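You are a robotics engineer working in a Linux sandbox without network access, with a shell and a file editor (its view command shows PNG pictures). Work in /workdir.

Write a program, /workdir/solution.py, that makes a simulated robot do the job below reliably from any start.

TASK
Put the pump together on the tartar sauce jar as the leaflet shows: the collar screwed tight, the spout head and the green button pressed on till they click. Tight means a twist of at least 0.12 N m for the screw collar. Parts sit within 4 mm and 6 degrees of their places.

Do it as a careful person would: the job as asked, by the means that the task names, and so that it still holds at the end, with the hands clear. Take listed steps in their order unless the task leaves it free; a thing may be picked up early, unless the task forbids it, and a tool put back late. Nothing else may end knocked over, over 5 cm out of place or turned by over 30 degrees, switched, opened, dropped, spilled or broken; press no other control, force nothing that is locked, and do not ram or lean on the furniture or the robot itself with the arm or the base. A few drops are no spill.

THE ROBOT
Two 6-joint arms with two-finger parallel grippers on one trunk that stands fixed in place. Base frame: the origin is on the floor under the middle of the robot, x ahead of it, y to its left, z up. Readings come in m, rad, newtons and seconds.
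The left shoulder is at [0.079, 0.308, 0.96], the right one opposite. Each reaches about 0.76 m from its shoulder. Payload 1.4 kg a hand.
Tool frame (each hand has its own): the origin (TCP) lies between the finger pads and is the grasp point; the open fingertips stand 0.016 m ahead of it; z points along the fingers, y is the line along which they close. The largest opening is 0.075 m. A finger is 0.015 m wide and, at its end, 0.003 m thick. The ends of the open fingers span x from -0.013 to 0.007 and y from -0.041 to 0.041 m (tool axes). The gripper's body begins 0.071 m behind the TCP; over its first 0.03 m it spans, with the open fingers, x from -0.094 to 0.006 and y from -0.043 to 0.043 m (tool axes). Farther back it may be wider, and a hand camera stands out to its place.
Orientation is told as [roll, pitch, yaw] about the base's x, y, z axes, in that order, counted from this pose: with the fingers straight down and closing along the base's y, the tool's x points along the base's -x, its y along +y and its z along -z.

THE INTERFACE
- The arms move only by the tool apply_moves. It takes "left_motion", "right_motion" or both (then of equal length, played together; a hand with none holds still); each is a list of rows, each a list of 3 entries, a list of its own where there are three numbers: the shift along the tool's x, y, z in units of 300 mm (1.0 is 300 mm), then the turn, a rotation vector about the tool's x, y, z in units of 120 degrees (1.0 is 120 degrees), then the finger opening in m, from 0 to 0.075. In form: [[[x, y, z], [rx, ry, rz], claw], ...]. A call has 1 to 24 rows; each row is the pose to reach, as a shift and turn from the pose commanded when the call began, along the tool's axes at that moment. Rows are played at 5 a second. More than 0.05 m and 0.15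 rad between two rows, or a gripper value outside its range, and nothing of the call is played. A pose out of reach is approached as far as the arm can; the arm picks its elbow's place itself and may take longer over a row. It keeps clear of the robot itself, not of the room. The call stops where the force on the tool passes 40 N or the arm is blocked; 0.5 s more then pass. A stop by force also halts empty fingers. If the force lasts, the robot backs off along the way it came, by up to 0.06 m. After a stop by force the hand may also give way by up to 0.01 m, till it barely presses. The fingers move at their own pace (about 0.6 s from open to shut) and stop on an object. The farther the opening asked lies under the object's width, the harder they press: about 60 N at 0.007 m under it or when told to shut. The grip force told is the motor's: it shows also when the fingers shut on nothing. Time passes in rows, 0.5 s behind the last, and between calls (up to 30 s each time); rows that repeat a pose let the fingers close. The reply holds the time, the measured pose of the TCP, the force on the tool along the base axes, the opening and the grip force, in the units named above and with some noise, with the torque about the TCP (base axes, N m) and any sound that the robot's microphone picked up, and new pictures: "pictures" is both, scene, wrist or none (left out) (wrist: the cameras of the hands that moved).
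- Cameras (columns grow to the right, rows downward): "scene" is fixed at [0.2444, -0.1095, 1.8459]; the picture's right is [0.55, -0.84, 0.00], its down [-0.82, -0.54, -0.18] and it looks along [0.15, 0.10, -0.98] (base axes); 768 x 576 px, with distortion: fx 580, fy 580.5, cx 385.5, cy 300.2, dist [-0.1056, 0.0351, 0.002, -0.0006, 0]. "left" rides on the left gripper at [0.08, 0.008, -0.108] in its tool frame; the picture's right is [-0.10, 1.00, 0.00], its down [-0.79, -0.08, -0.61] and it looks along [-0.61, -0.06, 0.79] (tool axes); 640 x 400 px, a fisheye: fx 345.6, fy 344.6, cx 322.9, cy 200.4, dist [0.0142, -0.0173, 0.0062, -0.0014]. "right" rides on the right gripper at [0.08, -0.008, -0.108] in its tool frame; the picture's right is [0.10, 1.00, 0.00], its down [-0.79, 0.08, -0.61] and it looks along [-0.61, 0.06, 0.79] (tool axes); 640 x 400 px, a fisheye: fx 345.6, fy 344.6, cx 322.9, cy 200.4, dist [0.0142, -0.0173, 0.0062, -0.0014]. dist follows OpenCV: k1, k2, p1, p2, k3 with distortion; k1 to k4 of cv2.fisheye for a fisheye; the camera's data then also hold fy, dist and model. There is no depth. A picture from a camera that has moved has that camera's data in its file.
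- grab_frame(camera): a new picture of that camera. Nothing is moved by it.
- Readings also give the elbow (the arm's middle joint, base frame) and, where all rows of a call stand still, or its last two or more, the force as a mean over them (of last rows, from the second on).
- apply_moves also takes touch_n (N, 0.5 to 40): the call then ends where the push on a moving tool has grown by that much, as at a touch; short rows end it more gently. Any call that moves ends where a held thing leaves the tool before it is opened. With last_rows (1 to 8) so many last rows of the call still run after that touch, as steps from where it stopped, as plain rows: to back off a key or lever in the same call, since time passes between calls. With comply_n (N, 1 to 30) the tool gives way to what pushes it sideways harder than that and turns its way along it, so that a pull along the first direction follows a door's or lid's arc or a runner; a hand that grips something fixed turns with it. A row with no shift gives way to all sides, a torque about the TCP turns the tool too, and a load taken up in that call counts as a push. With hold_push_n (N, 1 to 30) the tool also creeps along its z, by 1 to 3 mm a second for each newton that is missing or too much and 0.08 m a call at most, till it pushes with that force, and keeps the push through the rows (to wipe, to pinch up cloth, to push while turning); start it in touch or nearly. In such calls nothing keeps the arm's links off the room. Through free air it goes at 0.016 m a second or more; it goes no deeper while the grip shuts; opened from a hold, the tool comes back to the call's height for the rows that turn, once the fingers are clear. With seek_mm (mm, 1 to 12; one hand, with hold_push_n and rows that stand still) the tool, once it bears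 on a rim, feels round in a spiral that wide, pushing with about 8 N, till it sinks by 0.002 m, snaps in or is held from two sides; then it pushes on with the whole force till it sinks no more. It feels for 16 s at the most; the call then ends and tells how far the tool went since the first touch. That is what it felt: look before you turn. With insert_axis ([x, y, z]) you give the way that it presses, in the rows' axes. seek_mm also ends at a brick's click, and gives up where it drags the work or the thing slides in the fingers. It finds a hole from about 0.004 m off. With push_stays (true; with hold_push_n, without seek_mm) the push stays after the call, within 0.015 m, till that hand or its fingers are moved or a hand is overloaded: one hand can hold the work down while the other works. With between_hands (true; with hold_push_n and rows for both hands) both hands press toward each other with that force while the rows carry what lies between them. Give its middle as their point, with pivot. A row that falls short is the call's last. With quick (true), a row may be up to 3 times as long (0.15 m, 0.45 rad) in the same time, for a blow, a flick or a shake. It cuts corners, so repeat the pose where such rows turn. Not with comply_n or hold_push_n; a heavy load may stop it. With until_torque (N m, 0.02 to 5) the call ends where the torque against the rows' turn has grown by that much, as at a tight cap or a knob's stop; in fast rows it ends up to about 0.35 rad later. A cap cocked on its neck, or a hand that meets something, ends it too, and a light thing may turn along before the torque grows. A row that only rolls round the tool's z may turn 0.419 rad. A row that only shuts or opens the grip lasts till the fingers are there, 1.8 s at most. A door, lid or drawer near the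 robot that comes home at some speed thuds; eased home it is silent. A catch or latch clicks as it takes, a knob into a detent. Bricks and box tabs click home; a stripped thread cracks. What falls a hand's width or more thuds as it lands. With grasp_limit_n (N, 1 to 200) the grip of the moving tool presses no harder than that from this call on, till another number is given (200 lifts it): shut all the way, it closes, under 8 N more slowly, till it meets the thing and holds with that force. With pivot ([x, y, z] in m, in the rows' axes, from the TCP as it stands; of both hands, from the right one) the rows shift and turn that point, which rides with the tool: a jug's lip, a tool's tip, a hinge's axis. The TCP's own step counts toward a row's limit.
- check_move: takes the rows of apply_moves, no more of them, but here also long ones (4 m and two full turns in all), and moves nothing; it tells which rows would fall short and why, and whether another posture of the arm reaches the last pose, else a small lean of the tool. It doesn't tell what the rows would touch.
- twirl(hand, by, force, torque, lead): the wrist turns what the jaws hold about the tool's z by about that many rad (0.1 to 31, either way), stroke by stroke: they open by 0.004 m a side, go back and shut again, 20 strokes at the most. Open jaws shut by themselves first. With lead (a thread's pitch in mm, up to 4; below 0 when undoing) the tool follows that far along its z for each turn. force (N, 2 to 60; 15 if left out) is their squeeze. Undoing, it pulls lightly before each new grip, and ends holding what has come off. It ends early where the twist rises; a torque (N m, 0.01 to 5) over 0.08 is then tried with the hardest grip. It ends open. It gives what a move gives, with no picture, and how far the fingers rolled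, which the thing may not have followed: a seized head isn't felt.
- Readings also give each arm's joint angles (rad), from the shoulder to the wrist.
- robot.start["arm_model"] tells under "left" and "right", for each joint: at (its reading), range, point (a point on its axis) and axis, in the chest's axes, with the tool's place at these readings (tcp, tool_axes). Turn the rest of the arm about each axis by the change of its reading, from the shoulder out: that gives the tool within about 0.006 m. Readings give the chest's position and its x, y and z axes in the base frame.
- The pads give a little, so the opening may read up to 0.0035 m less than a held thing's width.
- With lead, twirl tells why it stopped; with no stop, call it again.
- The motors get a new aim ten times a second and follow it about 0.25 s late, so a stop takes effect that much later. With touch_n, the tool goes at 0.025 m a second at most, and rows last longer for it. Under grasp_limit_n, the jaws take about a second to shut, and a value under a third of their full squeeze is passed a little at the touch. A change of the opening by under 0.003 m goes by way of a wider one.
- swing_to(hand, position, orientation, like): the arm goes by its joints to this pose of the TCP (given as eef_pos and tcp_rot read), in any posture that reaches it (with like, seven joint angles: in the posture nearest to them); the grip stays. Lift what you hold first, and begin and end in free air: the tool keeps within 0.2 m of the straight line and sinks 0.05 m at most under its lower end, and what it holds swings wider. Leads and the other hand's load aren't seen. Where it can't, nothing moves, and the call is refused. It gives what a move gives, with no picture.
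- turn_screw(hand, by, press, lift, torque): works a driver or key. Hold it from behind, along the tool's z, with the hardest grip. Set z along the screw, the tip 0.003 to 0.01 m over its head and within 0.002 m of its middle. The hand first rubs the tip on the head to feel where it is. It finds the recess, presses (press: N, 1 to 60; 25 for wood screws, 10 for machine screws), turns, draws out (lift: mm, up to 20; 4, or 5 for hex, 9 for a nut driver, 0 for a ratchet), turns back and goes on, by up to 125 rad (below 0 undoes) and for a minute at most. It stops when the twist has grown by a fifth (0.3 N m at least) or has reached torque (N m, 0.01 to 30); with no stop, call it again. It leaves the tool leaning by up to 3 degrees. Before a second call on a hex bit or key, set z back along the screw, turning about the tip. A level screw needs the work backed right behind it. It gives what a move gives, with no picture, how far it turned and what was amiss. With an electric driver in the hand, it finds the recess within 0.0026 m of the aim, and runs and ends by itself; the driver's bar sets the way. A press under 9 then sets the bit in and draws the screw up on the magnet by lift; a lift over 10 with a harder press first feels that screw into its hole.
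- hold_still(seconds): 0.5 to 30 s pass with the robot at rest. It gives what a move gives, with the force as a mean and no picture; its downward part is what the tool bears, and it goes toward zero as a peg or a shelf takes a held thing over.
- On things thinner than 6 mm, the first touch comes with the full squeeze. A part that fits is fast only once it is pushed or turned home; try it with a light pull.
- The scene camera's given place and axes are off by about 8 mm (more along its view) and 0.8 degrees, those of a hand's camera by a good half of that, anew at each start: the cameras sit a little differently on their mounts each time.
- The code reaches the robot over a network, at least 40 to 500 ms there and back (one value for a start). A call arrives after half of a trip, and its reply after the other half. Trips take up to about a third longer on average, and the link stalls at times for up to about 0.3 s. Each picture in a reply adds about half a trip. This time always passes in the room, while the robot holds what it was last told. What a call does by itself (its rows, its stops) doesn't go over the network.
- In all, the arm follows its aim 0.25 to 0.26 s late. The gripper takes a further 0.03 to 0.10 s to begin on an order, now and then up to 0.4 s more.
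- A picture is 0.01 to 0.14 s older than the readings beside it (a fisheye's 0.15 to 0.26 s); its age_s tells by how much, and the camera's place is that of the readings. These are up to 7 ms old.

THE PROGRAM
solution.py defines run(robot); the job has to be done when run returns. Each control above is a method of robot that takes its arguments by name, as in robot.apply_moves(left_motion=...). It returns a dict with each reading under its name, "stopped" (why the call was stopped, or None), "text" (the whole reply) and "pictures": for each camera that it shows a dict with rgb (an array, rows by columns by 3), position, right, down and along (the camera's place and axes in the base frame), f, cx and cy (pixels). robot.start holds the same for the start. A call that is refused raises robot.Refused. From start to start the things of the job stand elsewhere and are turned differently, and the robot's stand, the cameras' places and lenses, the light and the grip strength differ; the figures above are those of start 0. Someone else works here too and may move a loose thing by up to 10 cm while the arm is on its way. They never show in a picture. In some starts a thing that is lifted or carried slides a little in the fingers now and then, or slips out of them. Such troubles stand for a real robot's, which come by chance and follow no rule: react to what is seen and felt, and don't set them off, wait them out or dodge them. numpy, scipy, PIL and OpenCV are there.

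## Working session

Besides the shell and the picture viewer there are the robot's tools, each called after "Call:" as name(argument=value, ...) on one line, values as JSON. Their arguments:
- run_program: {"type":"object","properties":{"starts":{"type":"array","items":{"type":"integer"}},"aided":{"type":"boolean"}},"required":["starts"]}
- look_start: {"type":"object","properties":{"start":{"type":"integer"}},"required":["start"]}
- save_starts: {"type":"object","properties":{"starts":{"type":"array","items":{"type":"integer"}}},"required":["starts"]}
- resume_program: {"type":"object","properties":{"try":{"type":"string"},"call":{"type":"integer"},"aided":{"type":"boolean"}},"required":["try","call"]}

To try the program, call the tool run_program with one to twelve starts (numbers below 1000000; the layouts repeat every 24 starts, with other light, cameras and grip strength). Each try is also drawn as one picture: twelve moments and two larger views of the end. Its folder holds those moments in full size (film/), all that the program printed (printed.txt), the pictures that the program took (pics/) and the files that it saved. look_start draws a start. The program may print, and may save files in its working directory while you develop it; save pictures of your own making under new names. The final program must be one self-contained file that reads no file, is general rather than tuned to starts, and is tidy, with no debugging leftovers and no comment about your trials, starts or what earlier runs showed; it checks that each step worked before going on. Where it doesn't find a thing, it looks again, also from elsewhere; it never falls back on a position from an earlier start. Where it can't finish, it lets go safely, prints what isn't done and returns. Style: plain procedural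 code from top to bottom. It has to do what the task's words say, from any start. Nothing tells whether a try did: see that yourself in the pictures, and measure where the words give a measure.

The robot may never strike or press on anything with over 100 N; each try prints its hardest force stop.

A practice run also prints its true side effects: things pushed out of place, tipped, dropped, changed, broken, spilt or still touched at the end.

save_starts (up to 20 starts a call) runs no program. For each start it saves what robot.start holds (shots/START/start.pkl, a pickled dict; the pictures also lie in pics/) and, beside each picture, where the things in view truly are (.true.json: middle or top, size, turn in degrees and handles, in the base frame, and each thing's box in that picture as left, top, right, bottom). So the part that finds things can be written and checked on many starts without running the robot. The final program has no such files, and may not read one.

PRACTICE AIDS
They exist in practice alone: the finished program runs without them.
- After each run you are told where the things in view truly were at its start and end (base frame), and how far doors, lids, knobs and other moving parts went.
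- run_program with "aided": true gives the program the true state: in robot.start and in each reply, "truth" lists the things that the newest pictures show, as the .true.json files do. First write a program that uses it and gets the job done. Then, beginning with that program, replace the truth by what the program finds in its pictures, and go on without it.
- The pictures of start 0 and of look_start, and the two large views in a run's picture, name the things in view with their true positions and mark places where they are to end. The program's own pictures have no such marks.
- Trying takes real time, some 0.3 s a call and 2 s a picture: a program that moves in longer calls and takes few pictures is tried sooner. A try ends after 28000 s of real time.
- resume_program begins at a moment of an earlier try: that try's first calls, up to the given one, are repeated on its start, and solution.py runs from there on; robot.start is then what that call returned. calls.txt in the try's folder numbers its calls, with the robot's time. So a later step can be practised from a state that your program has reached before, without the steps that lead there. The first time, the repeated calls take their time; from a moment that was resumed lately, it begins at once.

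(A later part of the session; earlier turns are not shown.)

```bash
cd /workdir && cat src/40_move.py src/50_plan.py
```

```text
# ---------------------------------------------------------------- moving among things

def skin(part, spacing, radius):
    """Balls (x, y, z, radius) that cover one of the hand's blocks."""
    corners = part["corners"].reshape(2, 2, 2, 3)
    counts = [int(norm(np.diff(corners, axis=k)).max() / spacing) + 2 for k in range(3)]
    grid = np.einsum("ai,bj,ck,ijkd->abcd", *(np.linspace([1, 0], [0, 1], count) for count in counts), corners)
    outside = np.ones(counts, bool)
    outside[1:-1, 1:-1, 1:-1] = False
    return np.c_[grid[outside], np.full(outside.sum(), radius)]


FINGER_SKINS = [np.vstack([skin(parts[0], .01, 0), skin(parts[1], .016, .001), skin(parts[2], .02, .003)]) for parts in FINGER_BLOCKS]
HAND_SKIN = np.vstack([skin(HAND_BLOCKS[0], .02, .005), skin(HAND_BLOCKS[1], .03, .01), np.linspace([-.01, 0, -.135, .018], [.088, 0, -.116, .026], 6)])


def arm_balls(arm, q, gap, load=None):
    """Middles and radii of balls that cover the arm at joint angles q, with the thing that it carries."""
    balls = [HAND_SKIN] + [balls + [0, side * gap / 2, 0, 0] for side, balls in zip((-1, 1), FINGER_SKINS)]
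    if load:
        balls.append(np.pad(edges(dict(load, pose=load["grasp"]), np.array([1.0, 0, 0]))[0], ((0, 0), (0, 1))))
    balls, (position, axes), joints = np.vstack(balls), true_pose(arm, q), chain(arm, q)[2]
    links = np.concatenate([np.linspace(joints[..., j, :], joints[..., j + 1, :], count, axis=-2) for j, count in ((1, 5), (2, 6), (3, 3))], -2)
    return np.concatenate([position[..., None, :] + balls[:, :3] @ back(axes), links], -2), np.r_[balls[:, 3], np.full(links.shape[-2], .055)]


def distance(things, points, sideways=0.0, within=.06):
    """How far points are from the things, as far as that is within the limit; sideways widens the things."""
    flat = points.reshape(-1, 3).astype(np.float32)
    far = np.full(len(flat), within, np.float32)
    for thing in things:
        parts, (position, axes) = SHAPES[thing["kind"]], thing["pose"]
        size = max(norm(part["middle"] - parts[0]["middle"]) + part["size"] for part in parts) + within
        offsets = flat - (position + axes @ parts[0]["middle"]).astype(np.float32)
        near = np.flatnonzero(np.einsum("ij,ij->i", offsets, offsets) < size ** 2)
        for part in parts if len(near) else []:
            origin, turned = compose(thing["pose"], part["pose"])
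            local = (flat[near] - origin) @ turned
            out = np.hypot(*np.maximum(np.abs(local[:, :2]) - part["half"][:2], 0).T) - part["radius"] - sideways
            over = np.maximum(part["low"] - local[:, 2], local[:, 2] - part["high"])
            far[near] = np.minimum(far[near], np.where((out > 0) & (over > 0), np.hypot(out, over), np.maximum(out, over)))
    return far.reshape(points.shape[:-1])


def room(things, balls, others=None, table=TABLE):
    """How much room balls have to the table, to the things and to other balls."""
    points, radii = balls
    far = np.minimum(points[..., 2] - table, distance(things, points, .002, .09))
    some = (np.arange(len(radii)) % 3 == 0) | (radii > .015)
    for group in (others[1] > others[1].max() - .02, others[1] <= others[1].max() - .02) if others else ():
        apart, nearest = cKDTree(others[0][..., group, :].reshape(-1, 3)).query(points[..., some, :], distance_upper_bound=.2)
        far[..., some] = np.minimum(far[..., some], apart - others[1][group][nearest % group.sum()] - .015)
    return (far - radii).min(-1)


def other_arm(world, arm):
    return world["arms"]["right" if arm["side"] > 0 else "left"]


def present_balls(arm):
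    return arm_balls(arm, arm["q"], arm["gap"], arm["held"])


def lying(world, *but):
    """The known things that no hand holds."""
    held = [arm["held"] for arm in world["arms"].values()]
    return [thing for thing in world["things"] if not any(thing is other for other in held + list(but))]


def named(world, kind):
    return next(thing for thing in world["things"] if thing["kind"] == kind)


def forget(world, *things):
    world["things"] = [thing for thing in world["things"] if not any(thing is other for other in things)]


def lose(thing, words):
    thing["lost"] = True
    raise Setback(words)


def check_hold(arm):
    """Raises a setback if what the hand carried has left its fingers."""
    if arm["held"] and arm["gap"] < arm["held"]["least gap"]:
        thing, arm["held"] = arm["held"], None
        lose(thing, f"the {thing['kind']} slipped out of the fingers")


def go_along(world, arm, path, free=True, **options):
    reply = follow(world, {arm["name"]: path + path[-1:]}, free, **options)
    check_hold(arm)
    if reply["stopped"] and free:
        raise Setback(f"the {arm['name']} arm was stopped: {reply['stopped']}")
    return reply


def go_straight(world, arm, goal, step=.012, free=True, **options):
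    return go_along(world, arm, tool_line(arm, goal, step), free, **options)


def dip(world, arm, drop):
    """Lowers the hand by the shoulder alone, so that friction keeps the other joints where they are."""
    step = np.eye(6)[1] * -drop / chain(arm, arm["q"])[1][2, 1]
    return go_along(world, arm, list(np.linspace(arm["q"], arm["q"] + step, int(abs(drop) / .004) + 2)[1:]), free=False)


def find_way(world, arm, goal):
    """The shortest of some ways to the joint angles that keeps clear of everything, and the room that it has to spare."""
    things, others, gap = lying(world), present_balls(other_arm(world, arm)), max(arm["gap"], arm["opening"])
    ends, picker = np.array([arm["q"], goal]), np.random.default_rng(1)
    end_room, end_places = room(things, arm_balls(arm, ends, gap, arm["held"]), others), true_pose(arm, ends)[0]
    vias = []
    for q, outward in zip(ends, heading(-arm["side"] * ends[:, 0])):
        shifts = np.array([rise * UP - draw * outward for rise, draw in ((.05, 0), (.1, .03), (.16, .07), (.02, .08), (.08, .16), (.22, .15))])
        position, axes = true_pose(arm, q)
        high = np.array([q[0], -.1, 1.5, .9, 1.57, q[5]])
        vias.append([q, *solve(arm, (position + shifts, axes), q)[0], (q + high) / 2, high])
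    ways = [np.array([ends[0], first, second, ends[1]]) for first in vias[0] for second in vias[1]]
    ways.sort(key=lambda way: np.abs(np.diff(way, axis=0) * [1.5, 1.5, 1.2, .7, .6, .4]).max(1).sum() + .1 * np.diff(way, axis=0).any(1).sum())
    best = -np.inf, None
    for count in range(len(ways) + 60):
        way = ways[count] if count < len(ways) else best[1] + picker.normal(size=(4, 6)) * [[0], [.15], [.15], [0]]
        way[1:3] = np.clip(way[1:3], np.minimum(arm["range"][:, 0] + .05, ends.min(0)), np.maximum(arm["range"][:, 1] - .05, ends.max(0)))
        path = [q for first, second in zip(way, way[1:]) if (first != second).any() for q in joint_line(arm, first, second)] or [goal]
        steps = np.vstack([path, (np.array(path[1:] + path[-1:]) + path) / 2])
        away = norm(true_pose(arm, steps)[0][:, None] - end_places)
        need = np.minimum((end_room - .002 + .2 * away).min(1), .025)
        spare = (room(things, arm_balls(arm, steps, gap, arm["held"]), others) - need).min()
        best = max(best, (spare, way, path), key=lambda found: found[0])
        if spare >= 0:
            break
    note("travel", arm["name"], count, "spare", best[0], "ends", end_room * 1e3, "rows", len(best[2]))  #DBG
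    return best[2], best[0]


def travel(world, arm, goal, then=None):
    """Takes the arm to the joint angles. Where it is to go on to those of then, the other arm makes way if need be."""
    other = other_arm(world, arm)
    if then is not None and (room([], arm_balls(arm, np.array([goal, then]), WIDE, arm["held"]), present_balls(other), -np.inf) < .025).any():
        park(world, other)
    path, spare = find_way(world, arm, goal)
    if spare < 0 and then is not None and not parked(other):
        park(world, other)
        path, spare = find_way(world, arm, goal)
    if spare < -.012:
        raise Setback(f"no free way for the {arm['name']} arm")
    arm["fix"] = SAME
    go_along(world, arm, path)


def rest_angles(arm):
    return solve(arm, (np.array([.2, .5 * arm["side"], 1.0]), tool_axes(.3 * arm["side"], .1)))[0]


def parked(arm):
    return np.abs(arm["q"] - rest_angles(arm)).max() < .1


def park(world, arm):
    if not parked(arm):
        travel(world, arm, rest_angles(arm))


def strain(q):
    """How awkward postures are: near full stretch or near the ends of the wrist's travel."""
    near_ends = [(.95 - q[..., 2]) / .4, (q[..., 2] - 2.5) / .3, (np.abs(q[..., 3]) - 1.3) / .2, (np.abs(q[..., 5]) - 1.6) / .3,
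                 (np.abs(q[..., 0]) - .8) / .3]
    return sum(np.maximum(excess, 0) ** 2 for excess in near_ends) + (q[..., 4] - 1.57) ** 2 + .5 * (np.abs(q[..., 5]) - .9) ** 2


def ease(arm, poses, rises, gap, things, others=None):
    """What it costs the arm to bring the tool down to each of the poses through the rises; infinite where it can't."""
    position, axes = poses[0].reshape(-1, 3), poses[1].reshape(-1, 3, 3)
    cost, left, q = np.zeros(len(position)), np.flatnonzero(axes[:, 2, 2] < .2), None
    for rise in rises:
        if len(left):
            q, reached = solve(arm, (position[left] + rise * UP, axes[left]), q)
            left, q = left[reached], q[reached]
        if len(left):
            free = room(things, arm_balls(arm, q, gap), others)
            cost[left] = np.maximum(cost[left], strain(q) + (np.maximum(min(rise * .7, .015) - free, 0) / .006) ** 2)
            left, q = left[free > -.0005], q[free > -.0005]
    cost[np.setdiff1d(np.arange(len(cost)), left)] = np.inf
    return cost.reshape(poses[0].shape[:-1])


def look(world, *arms):
    """Placed views from the cameras of these arms, which stand still for it."""
    pictures = command(world, {arm["name"]: [arm["aim"]] for arm in arms}, pictures="wrist")["pictures"]
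    for arm in arms:
        check_hold(arm)
    views = [new_view(world, arm["name"], pictures[arm["name"]]) for arm in arms]
    expected = [expected_pose(world, view) for view in views]  #DBG
    register(world, views, .015)
    for view, was in zip(views, expected):  #DBG
        view["truth"] = world["reply"].get("truth")  #DBG
        world.setdefault("shots", []).append(view)  #DBG
        note("  look", view["name"], len(world["shots"]) - 1, "ties", view["ties"], pose_error(view["pose"], was) * 1e3, "t", view["t"])  #DBG
    return views


def adopt(world, views):
    """Takes the cameras' places in fitted views for where the hands truly are."""
    for view in views:
        arm = world["arms"][view["name"]]
        arm["fix"] = compose(arm["fix"], compose(invert(tool_pose(arm)), compose(view["pose"], invert(arm["camera"]))))


def watch(world, arm, target, facing=None, drop=.0, slopes=(.2, .35, .5, .7, .95), distances=(.21, .24, .28, .34)):
    """Brings the arm's camera to look at a point, toward the heading facing or else across the other camera's line of sight.

    It leaves the other hand room to go down by drop.
    """
    azimuth, slope, far = (a.ravel() for a in np.meshgrid(np.arange(-2.4, 2.41, .2), slopes, distances))
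    lines, other = heading(azimuth) * np.cos(slope)[:, None] - UP * np.sin(slope)[:, None], other_arm(world, arm)
    axes = tool_axes(azimuth, 1.15 - slope)
    poses, cost = (target - lines * far[:, None] - axes @ arm["camera"][0], axes), 8 * far + np.abs(slope - slopes[0])
    points, radii = present_balls(other)
    cost -= .4 * (norm(poses[0] - tool_pose(arm)[0]) < .02)
    if facing is None:
        cost += 3 * (heading(azimuth) @ unit((target - compose(tool_pose(other), other["camera"])[0]) * [1, 1, 0])) ** 2
    else:
        cost -= 4 * np.cos(azimuth - facing)
    cost += ease(arm, raised(poses, -.02), [.02], WIDE, lying(world), (np.stack([points, points - UP * drop / 2, points - UP * drop]), radii + world["elbow room"]))
    blockers = placed(thing_solids([thing for thing in lying(world) if distance([thing], target) > .02]))
    for k in np.argsort(cost)[:min(30, np.isfinite(cost).sum())]:
        if not hidden(target - lines[k] * far[k], target[None], blockers)[0]:
            note("watch", arm["name"], azimuth[k], slope[k], far[k], cost[k])  #DBG
            arm["opening"] = WIDE
            if norm(poses[0][k] - tool_pose(arm)[0]) > .02 or arm["gap"] < WIDE - .005:
                travel(world, arm, solve(arm, (poses[0][k], poses[1][k]))[0])
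            return True
    return False

# ---------------------------------------------------------------- planning grips

PINCH = np.array([-.001, 0, .010])
YAWS, TILTS = np.meshgrid(np.arange(24) * np.pi / 12, np.radians([-60, -45, -30, -15, 0, 8, 16, 23, 30, 36, 42, 55, 70]), indexing="ij")
# For each part: how high up it the fingertips reach, its width there, and the turn after which it looks the same.
GRIPS = {"lid": (.014, .042, np.pi / 2), "barrel": (.1245, .042, 0), "ball": (.001, .014, 0), "spring": (.050, .022, 0), "plunger": (.080, .0114, 0),
         "collar": (.008, .053, 0), "ring": (.0012, .026, 0), "spout": (.011, .0296, 2 * np.pi), "button": (.0015, .0374, 0)}
AWKWARD = 6.0
JAR_REACH = .45


def grips(kind):
    """The tool's poses in a part's own frame at which it may be gripped, by yaw and tilt."""
    axes = tool_axes(YAWS, TILTS)
    height = GRIPS[kind][0] + .006 * np.cos(TILTS) + .007 * np.abs(np.sin(TILTS))
    return UP * height[..., None] - axes @ PINCH, axes


def grip_costs(kind):
    """What speaks against each grip on the part itself; the spout's tube has to lie between the fingers."""
    crosswise = np.abs(np.sin(YAWS)) * (kind == "spout")
    return 2 * (TILTS - .15) ** 2 + np.where(crosswise < np.where(np.cos(YAWS) > 0, .55, .3), 2 * crosswise, np.inf)


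def same_turns(kind):
    """The turns about its axis that leave a part looking the same, in steps of the grips' yaw."""
    return np.arange(0, 24, round(GRIPS[kind][2] * 12 / np.pi) or 1)


def lift_height(thing):
    """How far a hand is raised to be clear of the thing that it would grip."""
    return .055 if thing["kind"] in ("spring", "plunger", "lid", "collar", "spout") else .045


def pick_costs(arm, thing, things):
    kind, poses = thing["kind"], compose(thing["pose"], grips(thing["kind"]))
    cost = grip_costs(kind) + 40 * poses[1][..., 2, 1] ** 2
    if norm(thing["pose"][0][:2] - arm["points"][0][:2]) > .76:
        return cost + np.inf
    usable = cost < AWKWARD
    cost[usable] += ease(arm, (poses[0][usable], poses[1][usable]), (0, .015, lift_height(thing)), min(GRIPS[kind][1] + .014, WIDE), things + [thing])
    return np.where(usable, cost, np.inf)


def place_costs(arm, kind, place, rise, things):
    """The cost of each grip for setting a part down at the place, turned as suits it best."""
    cost = ease(arm, compose(place, grips(kind)), (0, rise / 2, rise), GRIPS[kind][1] + .008, things)
    return np.min([np.roll(cost, -steps, 0) for steps in same_turns(kind)], 0)


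def best_grip(world, kind, costs):
    """The least of the costs, which are given for each arm, with its arm and grip."""
    index, yaw, tilt = np.unravel_index(np.argmin(costs), np.shape(costs))
    note("grip", kind, np.min(costs, (1, 2)), np.degrees([YAWS[yaw, tilt], TILTS[yaw, tilt]]))  #DBG
    return np.min(costs), list(world["arms"].values())[index], tuple(part[yaw, tilt] for part in grips(kind))


def best_turn(world, arm, place, rise):
    """The place, turned as suits the arm best for setting down what it holds; None if no turn will do."""
    thing = arm["held"]
    axes = place[1] @ turn(np.multiply.outer(same_turns(thing["kind"]) * np.pi / 12, UP))
    poses = compose((np.broadcast_to(place[0], axes.shape[:-1]), axes), invert(thing["grasp"]))
    for lift in (.002, .006, .012):
        cost = ease(arm, raised(poses, lift), (0, rise / 2 - lift, rise - lift), arm["gap"] + .008, lying(world))
        if np.isfinite(cost.min()):
            return place[0], axes[cost.argmin()]


def plan_place(world, arm, place, rise):
    place = best_turn(world, arm, place, rise)
    if place is None:
        raise Setback(f"the {arm['held']['kind']} can't be brought to its place as it is held")
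    return place


def fits_in(thing, place, things):
    return distance(things, edges(dict(thing, pose=raised(place, .004)), UP * 9)[0]).min() > .002


def free_spots(thing, things, arms, count=8):
    """Places on the table or a board where a thing could stand with room for the fingers, the handiest for the arms first."""
    foot = norm(edges(dict(thing, pose=SAME), UP)[0][:, :2]).max()
    spots = GRID[::3, ::3].reshape(-1, 3)
    floors = floor_height(things, spots[:, None] + heading(np.arange(12) * np.pi / 6) * (foot + .008))
    spots = spots * [1, 1, 0] + UP * floors[:, :1]
    near = np.min([distance([other], np.c_[spots[:, :2], np.full(len(spots), TABLE + height)], within=.2) - foot - margin for other in things
                   for height, margin in ((.0135, .02), (.06, .05)) if "board" not in other["kind"]], 0)
    for board in [other for other in things if "board" in other["kind"]]:
        for part in SHAPES[board["kind"]][1:]:
            near = np.minimum(near, norm((spots - compose(board["pose"], part["pose"])[0])[:, :2]) - part["radius"] - foot - .02)
    reach = np.max([np.abs(norm(spots[:, :2] - arm["points"][0][:2]) - .39) for arm in arms], 0)
    cost = norm(spots - thing["pose"][0]) + 4 * np.maximum(reach - .08, 0) - 3 * np.minimum(near, .025)
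    cost[(near < 0) | (np.ptp(floors, axis=1) > 0) | (spots[:, 0] - foot < .285)] = np.inf
    chosen = []
    while len(chosen) < count and np.isfinite(cost.min()):
        chosen.append(spots[cost.argmin()])
        cost[norm(spots - chosen[-1]) < .07] = np.inf
    return chosen


def plan_shift(world, thing, picks, things, onward=(0, 0)):
    """The cost, arm, grip and place for standing a thing elsewhere, from where it is easy to take on at the onward costs."""
    kind, arms, best = thing["kind"], list(world["arms"].values()), (np.inf, None, None, None)
    first = np.min(picks, (1, 2)).argmin()
    last = (np.min(onward, (1, 2)) + (np.arange(2) != first)).argmin() if np.ndim(onward) > 1 else first
    for count, position in enumerate(free_spots(thing, things, [arms[first], arms[last]])):
        there = [ease(arm, compose((position, np.eye(3)), grips(kind)), (0, .02, .045), min(GRIPS[kind][1] + .014, WIDE), things) for arm in arms]
        for steps in range(24):
            turned = np.roll(there, -steps, 1)
            cost = np.min(turned + picks) + min(np.min(own + grip_costs(kind) + later) for own, later in zip(turned, onward)) + .3 * count
            place = position, turn(UP * steps * np.pi / 12)
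            if cost < best[0] and fits_in(thing, place, things):
                best = cost, turned + picks, place
        if best[0] < 3 + .5 * count:
            break
    return (best[0], *best_grip(world, kind, best[1])[1:], best[2]) if np.isfinite(best[0]) else best
```

```bash
cd /workdir && cat src/55_search.py src/60_act.py src/65_jar.py
```

```text
# ---------------------------------------------------------------- looking again

SEARCH_SPOTS = [(.42, .25), (.42, -.25), (.45, 0), (.6, .15), (.6, -.15), (.42, .45), (.42, -.45)]


def pump(world):
    """The jar and what sits on it."""
    return [thing for thing in world["things"] if thing["kind"] == "jar" or thing.get("seated")]


def carry(things, before, after):
    """Moves things along with one that went from before to after."""
    for thing in things:
        thing["pose"] = compose(compose(after, invert(before)), thing["pose"])


def views_of(world, target):
    """Views of a point from above: some from each empty hand that can get near, and the scene camera's."""
    views = []
    for arm in sorted(world["arms"].values(), key=parked):
        toward = np.arctan2(*(target - arm["points"][0])[1::-1])
        for aside in () if arm["held"] else (-.9, .9):
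            before = arm["q"]
            if watch(world, arm, target, toward + aside, slopes=(.9, .7, 1.1), distances=(.26, .3, .36)) and (aside < 0 or norm(arm["q"] - before) > .1):
                views += look(world, arm)
        park(world, arm)
    views.append(new_view(world, "scene", world["robot"].grab_frame(camera="scene")["pictures"]["scene"]))
    register(world, views[-1:], .015)
    return views


def find_pump(world, views):
    """Finds the jar anew by the lid that sits on it. Tells whether it did."""
    parts, jar, lid = pump(world), named(world, "jar"), named(world, "lid")
    forget(world, *parts)
    found = not find(world, ["lid"], views, lid["pose"][0][2] - TABLE)
    if found:
        position, axes = world["things"].pop()["pose"]
        turned = wrap(yaw_of(axes) - yaw_of(lid["pose"][1]), np.pi / 2)
        carry(parts, lid["pose"], (np.r_[position[:2], lid["pose"][0][2]], turn(turned * UP) @ lid["pose"][1]))
        jar.update(lost=False, print=[[], [], [], []])
    world["things"] += parts
    return found


def search(world, kind, lost=None):
    """Looks for a thing of the kind, first where it was lost and then all over the table."""
    views, covered = [], kind == "jar" and len(pump(world)) > 1
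    if not covered:
        forget(world, lost)
    for x, y in ([lost["pose"][0][:2]] if lost else []) + SEARCH_SPOTS:
        views += views_of(world, np.array([x, y, TABLE + (.17 if kind == "jar" else .05)]))
        if find_pump(world, views) if covered else not find(world, [kind], views):
            if any(thing["kind"] == "jar" for thing in world["things"]):
                read_label(world, views)
            return lost if covered else world["things"][-1]
    raise Setback(f"the {kind} can't be found")


def locate(world, kind):
    """A thing of the kind that isn't set in yet; if none is known, it is searched for."""
    known = [thing for thing in world["things"] if thing["kind"] == kind and not thing.get("seated")]
    return known[0] if known else search(world, kind)
# ---------------------------------------------------------------- taking and setting down

def set_fingers(world, arm, opening, **options):
    arm["opening"] = opening
    return command(world, {arm["name"]: [arm["aim"]] * 2}, **options)


def view_slack(views):
    """How far off the views may be: little where the table's grain holds them."""
    return [freedom(*[.0006] * 3, *[.002] * 3) * (1 if view["ties"] >= 20 else 4) for view in views]


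def grasp_freedom(arm):
    """How a held part may have shifted and turned between the pads."""
    thing, (position, axes) = arm["held"], tool_pose(arm)
    return freedom(.003, .001, .003, .015, .03 if thing["kind"] == "spring" else .06, .06 if thing["kind"] in UNROUND else .015, axes=axes, about=position + axes @ PINCH - thing["pose"][0])


def sight(world, arm, thing, looseness):
    """Fits a thing to a new view from the hand, and the view to the things round it."""
    views, others = look(world, arm), lying(world, thing)
    near = [norm(middle_of(other) - thing["pose"][0]) < .35 and other["kind"] not in ("leaflet", "ball") and not other.get("lost") for other in others]
    anchors = [dict(other) for other, close in zip(others, near) if close and views[0]["ties"] < 40]
    before = thing["pose"], views[0]["pose"]  #DBG
    fit([thing] + anchors, [looseness] + [np.zeros((6, 0))] * len(anchors), views, [other for other, close in zip(others, near) if not close or not anchors],
        .008, view_slack(views))
    adopt(world, views)
    note("sight", thing["kind"], arm["name"], "score", thing["score"], thing["seen"], "moved", pose_error(thing["pose"], before[0]) * 1e3, "view", pose_error(views[0]["pose"], before[1]) * 1e3, [(t["kind"], round(float(t["score"]), 2), int(t["seen"])) for t in anchors if t["seen"] > 5])  #DBG
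    views[0]["fitted"] = [dict(t) for t in world["things"]]  #DBG
    tell(world, thing["kind"])  #DBG


def over(arm, goal, drop):
    """The tool's pose from which a dip by drop ends at goal."""
    way = chain(arm, arm["q"])[1][:, 1]
    return nudge(goal, way * drop / way[2])


def hover(world, arm, goal, rise):
    low = solve(arm, goal)[0]
    travel(world, arm, solve(arm, raised(goal, rise), low)[0], low)


def draw_up(world, arm, least):
    """Raises the hand by at least so much, and on till it and what it holds are clear."""
    rises = np.arange(least, .18, .01)
    q, reached = solve(arm, raised(tool_pose(arm), rises), arm["q"])
    clear = room(lying(world), arm_balls(arm, q, arm["gap"], arm["held"])) > .003
    go_straight(world, arm, raised(tool_pose(arm), rises[(clear | ~reached).argmax()]), .006, free=False)


def reach_for(world, arm, thing, grip, opening):
    """Brings the open fingers round a thing, after a look whether it is still there."""
    kind, before = thing["kind"], thing["pose"]
    arm["opening"], shift, lean = opening, .004 if kind == "ball" else .0015, .03 if lean_of(before[1]) > .03 else .003
    hover(world, arm, compose(before, grip), lift_height(thing))
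    sight(world, arm, thing, freedom(shift, shift, lean / 30, lean, lean, .02 * (kind in UNROUND), about=middle_of(thing) - before[0]))
    if thing["score"] < LEAST_SCORE or norm(thing["pose"][0] - before[0]) > 3 * shift + .001:
        lose(thing, f"the {kind} isn't where it was")
    goal = compose(thing["pose"], grip)
    go_straight(world, arm, over(arm, goal, .008), .008)
    if GRIPS.get(kind, [1])[0] < .002:
        settle(world, arm, over(arm, goal, .006), PINCH, (.002, .003, .04, .08), 4)
        dip(world, arm, tool_pose(arm)[0][2] - goal[0][2] + .003)
    else:
        settle(world, arm, raised(goal, .001), PINCH, (.002, .002, .04, .05), 4)
    note("reached", kind, pose_error(tool_pose(arm), goal) * 1e3, "F", arm["force"])  #DBG


def take(world, arm, thing, grip):
    """Grips a part and lifts it clear."""
    kind, (height, width, _) = thing["kind"], GRIPS[thing["kind"]]
    roomy = room(lying(world, thing), arm_balls(arm, solve(arm, raised(compose(thing["pose"], grip), .003))[0], width + .026)) > 0
    opening = min(width + (.024 if roomy else .014), WIDE)
    reach_for(world, arm, thing, grip, opening)
    set_fingers(world, arm, 0, grasp_limit_n=30)
    note("gripped", kind, arm["gap"], pose_error(tool_pose(arm), compose(thing["pose"], grip)) * 1e3, "F", arm["force"])  #DBG
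    if not .65 * width < arm["gap"] < width + .003:
        set_fingers(world, arm, opening)
        lose(thing, f"the fingers missed the {kind}")
    position, axes = compose(invert(tool_pose(arm)), thing["pose"])
    middle, axes = spot((position, axes), height + .007) * [1, 0, 1], turn(np.cross(axes[:, 2], unit(axes[:, 2] * [1, 0, 1]))) @ axes
    arm["held"] = thing
    thing.update({"grasp": (middle - axes[:, 2] * (height + .007), axes), "least gap": min(arm["gap"], .03 if kind == "barrel" else 1) - .004})
    go_straight(world, arm, raised(tool_pose(arm), .015), .004, free=False)
    draw_up(world, arm, lift_height(thing) - .015)


def hold_pose(arm, place):
    """The tool's pose that brings what it holds to the place."""
    return compose(place, invert(arm["held"]["grasp"]))


def let_go(world, arm):
    """Opens the fingers a little and draws the hand up."""
    thing, arm["held"] = arm["held"], None
    set_fingers(world, arm, min(arm["gap"] + .016, WIDE))
    draw_up(world, arm, lift_height(thing))


def set_down(world, arm, place):
    """Stands what the hand holds at the place."""
    thing = arm["held"]
    place = plan_place(world, arm, place, .04)
    hover(world, arm, hold_pose(arm, place), .04)
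    sight(world, arm, thing, grasp_freedom(arm) * (thing["kind"] != "ball"))
    thing["grasp"] = compose(invert(tool_pose(arm)), thing["pose"])
    goal = hold_pose(arm, place)
    go_straight(world, arm, over(arm, goal, .009), .008)
    settle(world, arm, over(arm, goal, .006), thing["grasp"][0], (.004, .003, .025, .1), 4)
    dip(world, arm, thing["pose"][0][2] - place[0][2] + .003)
    note("set down", thing["kind"], pose_error(thing["pose"], place) * 1e3, arm["force"])  #DBG
    thing["pose"] = np.r_[thing["pose"][0][:2], place[0][2]], turn(yaw_of(thing["pose"][1]) * UP)
    let_go(world, arm)


def put_aside(world, arm):
    """Stands what the hand holds at the nearest free spot that it can reach."""
    thing = arm["held"]
    for position in free_spots(thing, lying(world), [arm], 20):
        for yaw in (0, 1.5, 3, 4.5) if thing["kind"] == "spout" else (0,):
            place = position, turn((yaw_of(thing["pose"][1]) + yaw) * UP)
            if fits_in(thing, place, lying(world)) and best_turn(world, arm, place, .04) is not None:
                return set_down(world, arm, place)
    raise Setback(f"no place to put the {thing['kind']} down")

# ---------------------------------------------------------------- bringing the jar within reach

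def outline(jar, positions):
    """Points round the jar's foot, with the jar at each of the positions."""
    return positions[..., None, :] + (SHAPES["jar"][0]["points"][:48] + UP * .004) @ jar["pose"][1].T


def in_the_way(jar, goals, things, margin):
    """For each goal, which of the things the jar would come too near to on its way there."""
    ways = np.linspace(jar["pose"][0], goals, 9, axis=1)
    gone, found = norm(ways - jar["pose"][0]), []
    for thing in things:
        far = np.min([distance([thing], outline(jar, ways) * [1, 1, 0] + UP * height, within=.04) for height in (TABLE + .004, middle_of(thing)[2])], (0, 3))
        inside = distance([dict(jar, pose=(np.zeros(3), jar["pose"][1]))], middle_of(thing) - ways) < 0
        found.append((inside | (far < np.minimum(far[:, :1] - .002 + .12 * gone, margin))).any(1))
    return np.array(found).T


def jar_goal(world, jar):
    """The place between the boards that is best for working on the jar, counting the parts that have to make way."""
    goals = np.vstack([jar["pose"][0], GRID[24:70:3, 100:200:3].reshape(-1, 3)])
    near, far = np.sort([norm(goals[:, :2] - arm["points"][0][:2]) for arm in world["arms"].values()], 0)
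    cost = 60 * np.maximum(near - JAR_REACH, 0) + 20 * np.maximum(far - .52, 0) + 3 * norm(goals - goals[0]) + (norm(goals - goals[0]) > 0)
    kept = np.argsort(cost)[:250]
    things = [thing for thing in lying(world, jar) if thing["kind"] != "leaflet"]
    weights = [20 if "board" in thing["kind"] else 1.2 if thing["kind"] in ("ball", "spring", "lid") else .7 for thing in things]
    cost = cost[kept] + sum(in_the_way(jar, goals[kept], things, margin) @ weights * share for margin, share in ((.012, .9), (.025, .1)))
    note("jar goal", goals[kept[cost.argmin()]], "from", goals[0], cost.min(), near[kept[cost.argmin()]], far[kept[cost.argmin()]])  #DBG
    return goals[kept[cost.argmin()]]


def clear_way(world, jar, goal):
    """Stands the parts elsewhere that lie in the jar's way or lean on it."""
    ghosts = [dict(jar, pose=(position, jar["pose"][1])) for position in np.linspace(jar["pose"][0], goal, 4)[1:]]
    for _ in range(10):
        parts = [thing for thing in lying(world, jar) if thing["kind"] in GRIPS]
        parts = [thing for thing, blocks in zip(parts, in_the_way(jar, goal[None], parts, .012)[0])
                 if blocks or lean_of(thing["pose"][1]) > .4 and distance([jar], edges(thing, UP)[0]).min() < .004]
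        if not parts:
            return
        picks = [[pick_costs(arm, thing, lying(world, thing)) for arm in world["arms"].values()] for thing in parts]
        thing, picks = min(zip(parts, picks), key=lambda pair: np.min(pair[1]))
        cost, arm, grip, place = plan_shift(world, thing, picks, lying(world, thing) + ghosts)
        if arm is None:
            raise Setback(f"the {thing['kind']} can't be taken out of the jar's way")
        note("CLEAR", thing["kind"], cost, thing["pose"][0], place[0])  #DBG
        take(world, arm, thing, grip)
        set_down(world, arm, place)


def wall_grips():
    """The tool's poses in the jar's own frame at which it pinches the middle of a wall, above the sauce."""
    yaw, tilt, side = (a.ravel() for a in np.meshgrid(np.arange(4) * np.pi / 2, np.radians([10, 20, 30, 38, 46, 54]), [-1, 1]))
    axes = tool_axes(yaw, tilt)
    return heading(yaw + side * np.pi / 2) * .0505 + UP * (.105 + .006 * np.cos(tilt) + .007 * np.sin(tilt))[:, None] - axes @ PINCH, axes


def drag(world, jar, goal):
    """Draws the jar over the table by one of its walls."""
    arms, things, grips = list(world["arms"].values()), lying(world, jar), wall_grips()
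    costs = sum(np.array([ease(arm, compose((position, jar["pose"][1]), grips), (0, .045), .03, things + [dict(jar, pose=(position - UP * .03, jar["pose"][1]))])
                          for arm in arms]) for position in np.linspace(jar["pose"][0], goal, 3))
    if not np.isfinite(costs.min()):
        raise Setback("the jar is out of reach")
    index, k = np.unravel_index(costs.argmin(), costs.shape)
    arm = arms[index]
    note("DRAG", arm["name"], k, costs.min(1), jar["pose"][0], goal)  #DBG
    reach_for(world, arm, jar, (grips[0][k], grips[1][k]), .03)
    set_fingers(world, arm, 0, grasp_limit_n=60)
    start = tool_pose(arm)
    grasp, end, pull = compose(invert(start), jar["pose"]), start[0] + goal - jar["pose"][0], np.zeros(6)
    for _ in range(20):
        rest = end - tool_pose(arm)[0]
        if norm(rest[:2]) < .008:
            break
        step = rest * min(1, .03 / norm(rest))
        q = solve(arm, (tool_pose(arm)[0] + step * [1, 1, 0] + rest * UP, start[1]), arm["q"])[0]
        stopped = command(world, {arm["name"]: list(np.linspace(arm["aim"], q + pull, 5)[1:])})["stopped"]
        pull = .9 * (arm["aim"] - arm["q"])
        note("  drag", rest * 1e3, pose_error(tool_pose(arm), (end, start[1])) * 1e3, "F", arm["force"], arm["gap"])  #DBG
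        if stopped or norm(arm["force"][:2]) > 28:
            break
    command(world, {arm["name"]: list(np.linspace(arm["aim"], arm["q"], 4)[1:])})
    position, axes = compose(tool_pose(arm), grasp)
    jar["pose"] = np.r_[position[:2], TABLE], turn(yaw_of(axes) * UP)
    set_fingers(world, arm, .03)
    go_straight(world, arm, raised(tool_pose(arm), .05), .008, free=False)
    sight(world, arm, jar, freedom(.005, .005, .0003, .001, .001, .06))
    if jar["score"] < LEAST_SCORE:
        lose(jar, "the jar isn't where it was drawn to")


def bring_jar(world):
    """Has the jar stand free where both arms can work on it."""
    for _ in range(3):
        jar = locate(world, "jar")
        goal = jar_goal(world, jar)
        clear_way(world, jar, goal)
        if norm(goal - jar["pose"][0]) < .015:
            return
        drag(world, jar, goal)
```

```bash
cd /workdir && cat src/70_mount.py src/80_run.py
```

```text
# ---------------------------------------------------------------- setting parts in

# For each part: what it goes on or into, the height of the mouth there, how high up the part it meets that,
# how high over the table it is let go, and how far off it may be sideways.
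MOUNTS = {"lid": ("jar", .124, 0, .118, .001), "barrel": ("lid", .0343, .005, .0345, .001), "ball": ("barrel", .134, 0, .168, .002),
          "spring": ("barrel", .134, 0, .123, .0009), "plunger": ("barrel", .134, 0, .125, .0008), "collar": ("plunger", .1043, .022, .152, .0008),
          "ring": ("plunger", .1043, 0, .172, .0007), "spout": ("plunger", .1043, 0, .221, .0007), "button": ("spout", .0385, 0, .251, .0007)}
# How loosely each part sits: sideways, in height, in lean and in yaw.
LOOSENESS = {"jar": (.0007, .0003, .001, .004), "lid": (.0007, .0004, .002, .005), "barrel": (.0005, .0004, .004, 0), "plunger": (.0005, .001, .03, 0),
             "collar": (.0005, .001, .01, 0), "ring": (.0005, .001, .02, 0), "spout": (.0007, .0007, .02, .03), "button": (.0007, .0007, .02, 0)}
PRINTED = .02
PITCH, THREAD = .003, .0094
TIGHT = .3


def label_side(world):
    """Which of the jar's sides bears the label; sides that haven't shown yet are looked at."""
    jar = named(world, "jar")
    for tries in range(9):
        prints = np.array([np.median(seen) if seen else np.nan for seen in jar["print"]])
        unseen = np.flatnonzero(np.isnan(prints))
        if (prints > PRINTED).any() or not len(unseen):
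            return np.nanargmax(prints)
        if len(unseen) == 1:
            return unseen[0]
        outward = yaw_of(jar["pose"][1]) + (unseen[tries // 2 % len(unseen)] - 1) * np.pi / 2
        arm = list(world["arms"].values())[tries % 2]
        park(world, other_arm(world, arm))
        if watch(world, arm, spot(jar["pose"], .07) + heading(outward) * .06, outward + np.pi, slopes=(.6, .4, .8), distances=(.18, .22, .28)):
            read_label(world, look(world, arm))
    raise Setback("the jar's label can't be seen")


def seat_pose(world, kind):
    """Where a part is to be when it is let go."""
    jar, parts = named(world, "jar"), pump(world)
    axis = jar if kind == "lid" else named(world, "lid" if kind == "barrel" else "barrel")
    tops = [thing["pose"][0][2] + SHAPES[thing["kind"]][0]["high"] - TABLE for thing in parts if kind == "ring" and thing["kind"] in ("collar", "ring")]
    height = max(tops) - .0005 if tops else MOUNTS[kind][3]
    yaw = yaw_of(jar["pose"][1]) + (label_side(world) * np.pi / 2 if kind == "spout" else 0)
    return np.r_[spot(axis["pose"], .12 * (axis["kind"] == "barrel"))[:2], TABLE + height], turn(yaw * UP)


def mouth_pose(world, thing):
    """Where a part is when it just meets what it goes on or into, turned as near to its present yaw as it may be."""
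    base, height, lead = MOUNTS[thing["kind"]][:3]
    yaw, period = yaw_of(thing["pose"][1]), GRIPS[thing["kind"]][2]
    if period:
        yaw += wrap(yaw_of(seat_pose(world, thing["kind"])[1]) - yaw, period)
    return spot(named(world, base)["pose"], height) - UP * lead, turn(yaw * UP)


def rise_for(world, thing):
    """How far over its seat a part is clear of the pump."""
    return mouth_pose(world, thing)[0][2] + MOUNTS[thing["kind"]][2] + .022 - seat_pose(world, thing["kind"])[0][2]


def fetch(world, thing):
    """Has a hand take a part so that it can set it in; where no grip is good for both, the part is first stood elsewhere."""
    kind, arms, things = thing["kind"], list(world["arms"].values()), lying(world, thing)
    onward = [place_costs(arm, kind, seat_pose(world, kind), rise_for(world, thing), things) for arm in arms]
    for shifts in range(3):
        picks = [pick_costs(arm, thing, things) for arm in arms]
        cost, arm, grip = best_grip(world, kind, np.add(picks, onward))
        shift = plan_shift(world, thing, picks, things, onward) if cost > AWKWARD and shifts < 2 else (np.inf,)
        note("FETCH", kind, cost, arm["name"], "shift", shift[0])  #DBG
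        if not shift[0] < cost - 1:
            break
        take(world, shift[1], thing, shift[2])
        set_down(world, shift[1], shift[3])
    if not np.isfinite(cost):
        raise Setback(f"there is no way to take the {kind} to its place")
    take(world, arm, thing, grip)
    return arm


def measure(world, arm, thing, looseness, anew):
    """Fits a part and the pump to new views from both hands; anew, it reckons with the pump having shifted."""
    views, parts = look(world, arm, other_arm(world, arm)), [other for other in pump(world) if other is not thing]
    freedoms = [freedom(*np.repeat(LOOSENESS[other["kind"]], (2, 1, 2, 1))) * (1 if anew else .25) for other in parts]
    before = [t["pose"] for t in [thing] + parts + views]  #DBG
    fit([thing] + parts, [looseness] + freedoms, views, lying(world, thing, *parts), .007 * anew, [slack * (1 if anew else .6) for slack in view_slack(views)])
    adopt(world, views)
    if arm["held"]:
        thing["grasp"] = compose(invert(tool_pose(arm)), thing["pose"])
    note("measure", *[f'{t.get("kind", t.get("name"))} {t.get("score", 0):.2f}/{t.get("seen", 0)} {pose_error(t["pose"], b) * 1e3}' for t, b in zip([thing] + parts + views, before)])  #DBG
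    for view in views: view["fitted"] = [dict(t) for t in world["things"]]  #DBG
    tell(world)  #DBG
    if np.average([other["score"] for other in parts], weights=[other["seen"] + 1 for other in parts]) < LEAST_SCORE:
        lose(named(world, "jar"), "the jar isn't where it was")
    if anew:
        read_label(world, views)


def line_up(world, arm):
    """Brings the held part to where a short dip takes it into the mouth. Returns its height over that."""
    thing = arm["held"]
    kind, marker = thing["kind"], (UP * MOUNTS[thing["kind"]][2], np.eye(3))
    within = np.array([MOUNTS[kind][4], .002, .03, .02 if GRIPS[kind][2] else .3])
    for count in range(7):
        measure(world, arm, thing, grasp_freedom(arm) * (kind != "ball") * (.4 if count else 1), count == 0)
        mouth = mouth_pose(world, thing)
        height = thing["pose"][0][2] - mouth[0][2]
        goal = over(arm, hold_pose(arm, mouth), np.clip(height, .0035, .0055))
        error = pose_error(compose(compose(goal, thing["grasp"]), marker), compose(thing["pose"], marker))
        note("line up", kind, count, error * 1e3, "height", height * 1e3)  #DBG
        if misfit(error, within) < 1 + .1 * count or count == 6:
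            return height
        if height > .012:
            go_straight(world, arm, over(arm, hold_pose(arm, mouth), .008), .008)
        settle(world, arm, goal, compose(thing["grasp"], marker)[0], within * .8)


def press(world, arm):
    """Presses the held part straight down, harder and harder till it clicks."""
    thing, clicks = arm["held"], world["clicks"]
    set_fingers(world, arm, 0, grasp_limit_n=60)
    park(world, other_arm(world, arm))
    start = tool_pose(arm)
    for force in (5, 9, 14, 19, 24, 29, 33, 37):
        q = solve(arm, raised(start, tool_pose(arm)[0][2] - start[0][2]), arm["q"])[0]
        aim = q - force * point_jacobian(arm, thing["pose"][0])[2] / JOINT_STIFFNESS
        reply = command(world, {arm["name"]: [(arm["aim"] + aim) / 2, aim, aim]})
        note("  press", force, pose_error(tool_pose(arm), start) * 1e3, "F", arm["force"], reply[arm["name"] + "_ft_torque"], arm["gap"])  #DBG
        if world["clicks"] > clicks or reply["stopped"]:
            break
    command(world, {arm["name"]: list(np.linspace(arm["aim"], arm["q"], 4)[1:])})
    note("  unloaded", pose_error(tool_pose(arm), start) * 1e3, "F", arm["force"], "height", (thing["pose"][0][2] - TABLE) * 1e3)  #DBG


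def enter(world, arm):
    """Takes the held part over the pump and dips it in, or presses it on; where it rests on a rim, it is lifted and lined up again."""
    thing, watcher, clicks = arm["held"], other_arm(world, arm), world["clicks"]
    kind, rise = thing["kind"], rise_for(world, thing)
    hover(world, arm, hold_pose(arm, plan_place(world, arm, seat_pose(world, kind), rise)), rise)
    for count in range(4):
        if (not count or parked(watcher)) and not watch(world, watcher, mouth_pose(world, thing)[0] + UP * .005, drop=rise + .01):
            raise Setback("the other hand's camera has no view of the work")
        height = line_up(world, arm)
        mouth = mouth_pose(world, thing)
        probe = min(mouth[0][2] - seat_pose(world, kind)[0][2], .012)
        if kind == "ball":
            return
        dip(world, arm, height + probe + .002)
        note("dipped", kind, pose_error(thing["pose"], mouth) * 1e3, "F", arm["force"])  #DBG
        if kind in ("spout", "button"):
            measure(world, arm, thing, grasp_freedom(arm) * .4, False)  #DBG
            note("  depth", pose_error(thing["pose"], mouth_pose(world, thing)) * 1e3, "height", (thing["pose"][0][2] - TABLE) * 1e3)  #DBG
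            if world["clicks"] == clicks:
                press(world, arm)
            if world["clicks"] > clicks:
                return
            watch(world, watcher, mouth[0], drop=.01); measure(world, arm, thing, grasp_freedom(arm), True)  #DBG
            note("  NO CLICK depth", pose_error(thing["pose"], mouth_pose(world, thing)) * 1e3, "height", (thing["pose"][0][2] - TABLE) * 1e3)  #DBG
            if mouth[0][2] - thing["pose"][0][2] > .005: return  #DBG
        elif mouth[0][2] - thing["pose"][0][2] > .55 * probe:
            return
        go_straight(world, arm, hold_pose(arm, raised(mouth, .007)), .004, free=False)
    raise Setback(f"the {kind} doesn't go in")


def wobble(world, arm, goal, lean):
    """Leads the held part round in a cone about the mouth while it presses lightly toward goal, which levers a caught edge off the rim."""
    base, height = MOUNTS[arm["held"]["kind"]][:2]
    pivot = spot(named(world, base)["pose"], height)
    leans = heading(np.arange(15) * np.pi / 5) * lean * np.r_[.5, np.ones(12), .5, 0][:, None]
    go_along(world, arm, list(solve(arm, hold_pose(arm, compose((pivot, turn(leans)), (goal[0] - pivot, goal[1]))), arm["q"])[0]), free=False)


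def lower(world, arm):
    """Slides the held part down to its seat, in short steps at first; where it catches, it is wobbled free."""
    thing, step, lean = arm["held"], .008, .05
    seat = seat_pose(world, thing["kind"])[0], mouth_pose(world, thing)[1]
    for _ in range(14):
        height, lag = thing["pose"][0][2] - seat[0][2], arm["lag"].copy()
        if height < .008:
            if thing["kind"] != "spring":
                dip(world, arm, max(height, 0) + .003)
            note("touched", thing["kind"], pose_error(thing["pose"], seat) * 1e3, "F", arm["force"])  #DBG
            return
        goal = raised(seat, max(height - step, .003))
        go_straight(world, arm, hold_pose(arm, goal), .005)
        error, step = pose_error(thing["pose"], goal), min(2 * step, .025)
        note("  lowered", thing["kind"], height * 1e3, error * 1e3, "F", arm["force"], (arm["aim"] - arm["q"]) * 1e3)  #DBG
        if error[2] > .0045 and goal[0][2] + error[2] - seat[0][2] > .008:
            if lean > .1:
                break
            arm["lag"] = lag
            wobble(world, arm, raised(goal, error[2] - .006), lean)
            note("  WOBBLED", lean, pose_error(thing["pose"], raised(goal, error[2])) * 1e3, "F", arm["force"])  #DBG
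            step, lean = .008, lean + .015
    raise Setback(f"the {thing['kind']} doesn't slide down")


def check_seat(world, arm, thing, sunk=0.0):
    """Looks whether a part that has been let go sits as it should."""
    kind = thing["kind"]
    thing["pose"] = seat_pose(world, kind)[0] - UP * sunk, mouth_pose(world, thing)[1]
    if parked(other_arm(world, arm)):
        watch(world, other_arm(world, arm), middle_of(thing))
    measure(world, arm, thing, freedom(.001, .001, .003, .03, .03, .03 * (kind in UNROUND)), True)
    error = pose_error(thing["pose"], (seat_pose(world, kind)[0] - UP * sunk, mouth_pose(world, thing)[1]))
    note("SEAT", kind, thing["score"], error * 1e3, "height", (thing["pose"][0][2] - TABLE) * 1e3)  #DBG
    if thing["score"] < LEAST_SCORE:
        lose(thing, f"the {kind} isn't at its place")
    if misfit(error, np.array([.005, .006, .09, .15])) > 1:
        raise Setback(f"the {kind} doesn't sit right")
    thing["seated"] = True


def peek(world, arm):
    """A view straight down into the barrel."""
    target = spot(named(world, "barrel")["pose"], .134)
    for arm in (arm, other_arm(world, arm)):
        if watch(world, arm, target, np.arctan2(*(target - arm["points"][0])[1::-1]), slopes=(1.57,), distances=(.18, .2, .23)):
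            views = look(world, arm)
            views[0]["fitted"] = [dict(t) for t in world["things"]]; note("PEEK", len(world["shots"]) - 1)  #DBG
            return views
        park(world, arm)


def mount(world, kind):
    """Sets a part of the kind in."""
    locate(world, "jar")
    arm = fetch(world, locate(world, kind))
    thing = arm["held"]
    checkpoint(world, kind + "_taken")  #DBG
    enter(world, arm)
    if kind not in ("spout", "button"):
        lower(world, arm)
    if kind in ("ball", "spring"):
        forget(world, thing)
    let_go(world, arm)
    if kind not in ("ball", "spring"):
        check_seat(world, arm, thing)
    if kind in ("barrel", "ball", "spring"): peek(world, arm); tell(world, "ball", "spring")  #DBG


def screw_path(arm, axis, start, angles):
    """The joint angles that take the tool from start down the thread, clockwise by each of the angles."""
    angles = np.reshape(angles, (-1, 1))
    return list(solve(arm, compose((axis - UP * PITCH * angles / 2 / np.pi, turn(-angles * UP)), (start[0] - axis, start[1])))[0])


def holds_twist(world, arm, axis):
    """Twists the gripped collar on by small steps, and tells whether it stands up to the twist that makes it tight."""
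    for _ in range(8):
        step = screw_path(arm, axis, tool_pose(arm), .025)[0] - solve(arm, tool_pose(arm), arm["q"])[0]
        twist = command(world, {arm["name"]: [arm["aim"] + step] * 3})[arm["name"] + "_ft_torque"][2]
        note("  twist", twist, yaw_of(tool_pose(arm)[1]) * 1e3, arm["force"])  #DBG
        if twist > TIGHT:
            break
    command(world, {arm["name"]: [arm["q"]] * 2})
    return twist > TIGHT


def tighten(world):
    """Screws the collar on, stroke by stroke, till the twist tells that it is tight."""
    collar, arms = named(world, "collar"), list(world["arms"].values())
    collar["pose"] = collar["pose"][0], np.eye(3)
    costs = [ease(arm, compose(collar["pose"], grips("collar")), (0, .02), WIDE - .004, lying(world)) + grip_costs("collar") for arm in arms]
    above = [ease(arm, compose(collar["pose"], grips("collar")), (lift_height(collar),), WIDE, lying(world)) for arm in arms]
    cost, arm, grip = best_grip(world, "collar", np.max([np.roll(costs, steps, 1) for steps in range(7)], 0) + .3 * np.array(above))
    if not np.isfinite(cost):
        raise Setback("the collar can't be reached to turn it")
    park(world, other_arm(world, arm))
    reach_for(world, arm, collar, grip, WIDE)
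    axis, tight = collar["pose"][0], False
    start = compose((axis, np.eye(3)), grip)
    for stroke in range(18):
        set_fingers(world, arm, 0, grasp_limit_n=15)
        if not .045 < arm["gap"] < .056:
            raise Setback("the fingers missed the collar")
        held = tool_pose(arm)
        reply = follow(world, {arm["name"]: screw_path(arm, axis, raised(held, -.001), np.linspace(0, np.pi / 2, 14)[1:])}, free=False, until_torque=.2)
        turned = -turn_vector(tool_pose(arm)[1] @ held[1].T)[2]
        note("stroke", stroke, turned, "from", pose_error(held, start) * 1e3, "F", arm["force"], reply[arm["name"] + "_ft_torque"], arm["gap"])  #DBG
        tight = reply["stopped"] and holds_twist(world, arm, axis)
        set_fingers(world, arm, WIDE)
        if tight:
            break
        start = raised(start, -PITCH * turned / 2 / np.pi)
        go_along(world, arm, screw_path(arm, axis, start, np.linspace(turned, 0, int(turned / .13) + 2)[1:]))
    draw_up(world, arm, .05)
    check_seat(world, arm, collar, THREAD)
    if not tight:
        raise Setback("the collar doesn't get tight")

# ---------------------------------------------------------------- the job

ATTEMPTS = 6
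PARTS = ["lid", "barrel", "ball", "spring", "plunger", "collar", "ring", "ring", "spout", "button"]


def look_over(world):
    """Calibrates the arms and finds what there is on the table."""
    scene = new_view(world, "scene", world["robot"].start["pictures"]["scene"])
    for arm in world["arms"].values():
        swing(world, arm, solve(arm, (np.array([.3, .42 * arm["side"], 1.0]), tool_axes(0., .1)))[0])
    views = look_round(world)
    register(world, [scene], .01)
    survey(world, views + [scene])
    if any(thing["kind"] == "jar" for thing in world["things"]):
        read_label(world, views + [scene])


def find_the_rest(world):
    """Searches for the things that haven't shown yet."""
    for kind in ["jar"] + PARTS:
        if sum(thing["kind"] == kind for thing in world["things"]) < max(PARTS.count(kind), 1):
            search(world, kind)


def recover(world):
    """Gets back to where a step can begin: the hands clear and empty, and all things' places known."""
    for arm in world["arms"].values():
        set_fingers(world, arm, arm["opening"] if arm["held"] else max(arm["opening"], min(arm["gap"] + .016, WIDE)))
        check_hold(arm)
        if not parked(arm):
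            draw_up(world, arm, .04)
    for thing in [thing for thing in world["things"] if thing.get("lost")]:
        search(world, thing["kind"], thing)
    for arm in world["arms"].values():
        if arm["held"]:
            put_aside(world, arm)


def persist(world, step, *arguments):
    """Does a step, and after a setback does it again."""
    for attempt in range(ATTEMPTS):
        try:
            if attempt:
                recover(world)
            for arm in world["arms"].values():
                if arm["astray"] and step is not look_over:
                    park(world, arm)
                    swing(world, arm, rest_angles(arm))
            return step(world, *arguments)
        except (Setback, world["robot"].Refused) as trouble:
            print(f"Setback: {trouble}.")
            note("SETBACK", trouble)  #DBG
    raise Setback("it went wrong each time")


def stand_back(world):
    """Leaves the hands empty and clear of the work, as far as can be."""
    for arm in world["arms"].values():
        for step in (put_aside, let_go, park):
            try:
                if arm["held"] or step is park:
                    step(world, arm)
            except (Setback, world["robot"].Refused) as trouble:
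                print(f"Setback: {trouble}.")


def run(robot):
    robot = Counted(robot)  #DBG
    world = new_world(robot)
    steps = [("looking the table over", look_over), ("finding all parts", find_the_rest), ("drawing the jar near", bring_jar)]
    for kind in PARTS:
        steps.append((f"setting the {kind} in", mount, kind))
        if kind == "collar":
            steps.append(("screwing the collar tight", tighten))
    try:
        while steps:
            persist(world, *steps[0][1:])
            checkpoint(world, steps[0][0].replace(" ", "_"))  #DBG
            steps.pop(0)
        print("The pump is together.")
    except Setback:
        print("Not done: " + ", ".join(step[0] for step in steps) + ".")
    finally:
        dump_shots(world)  #DBG
        stand_back(world)
```

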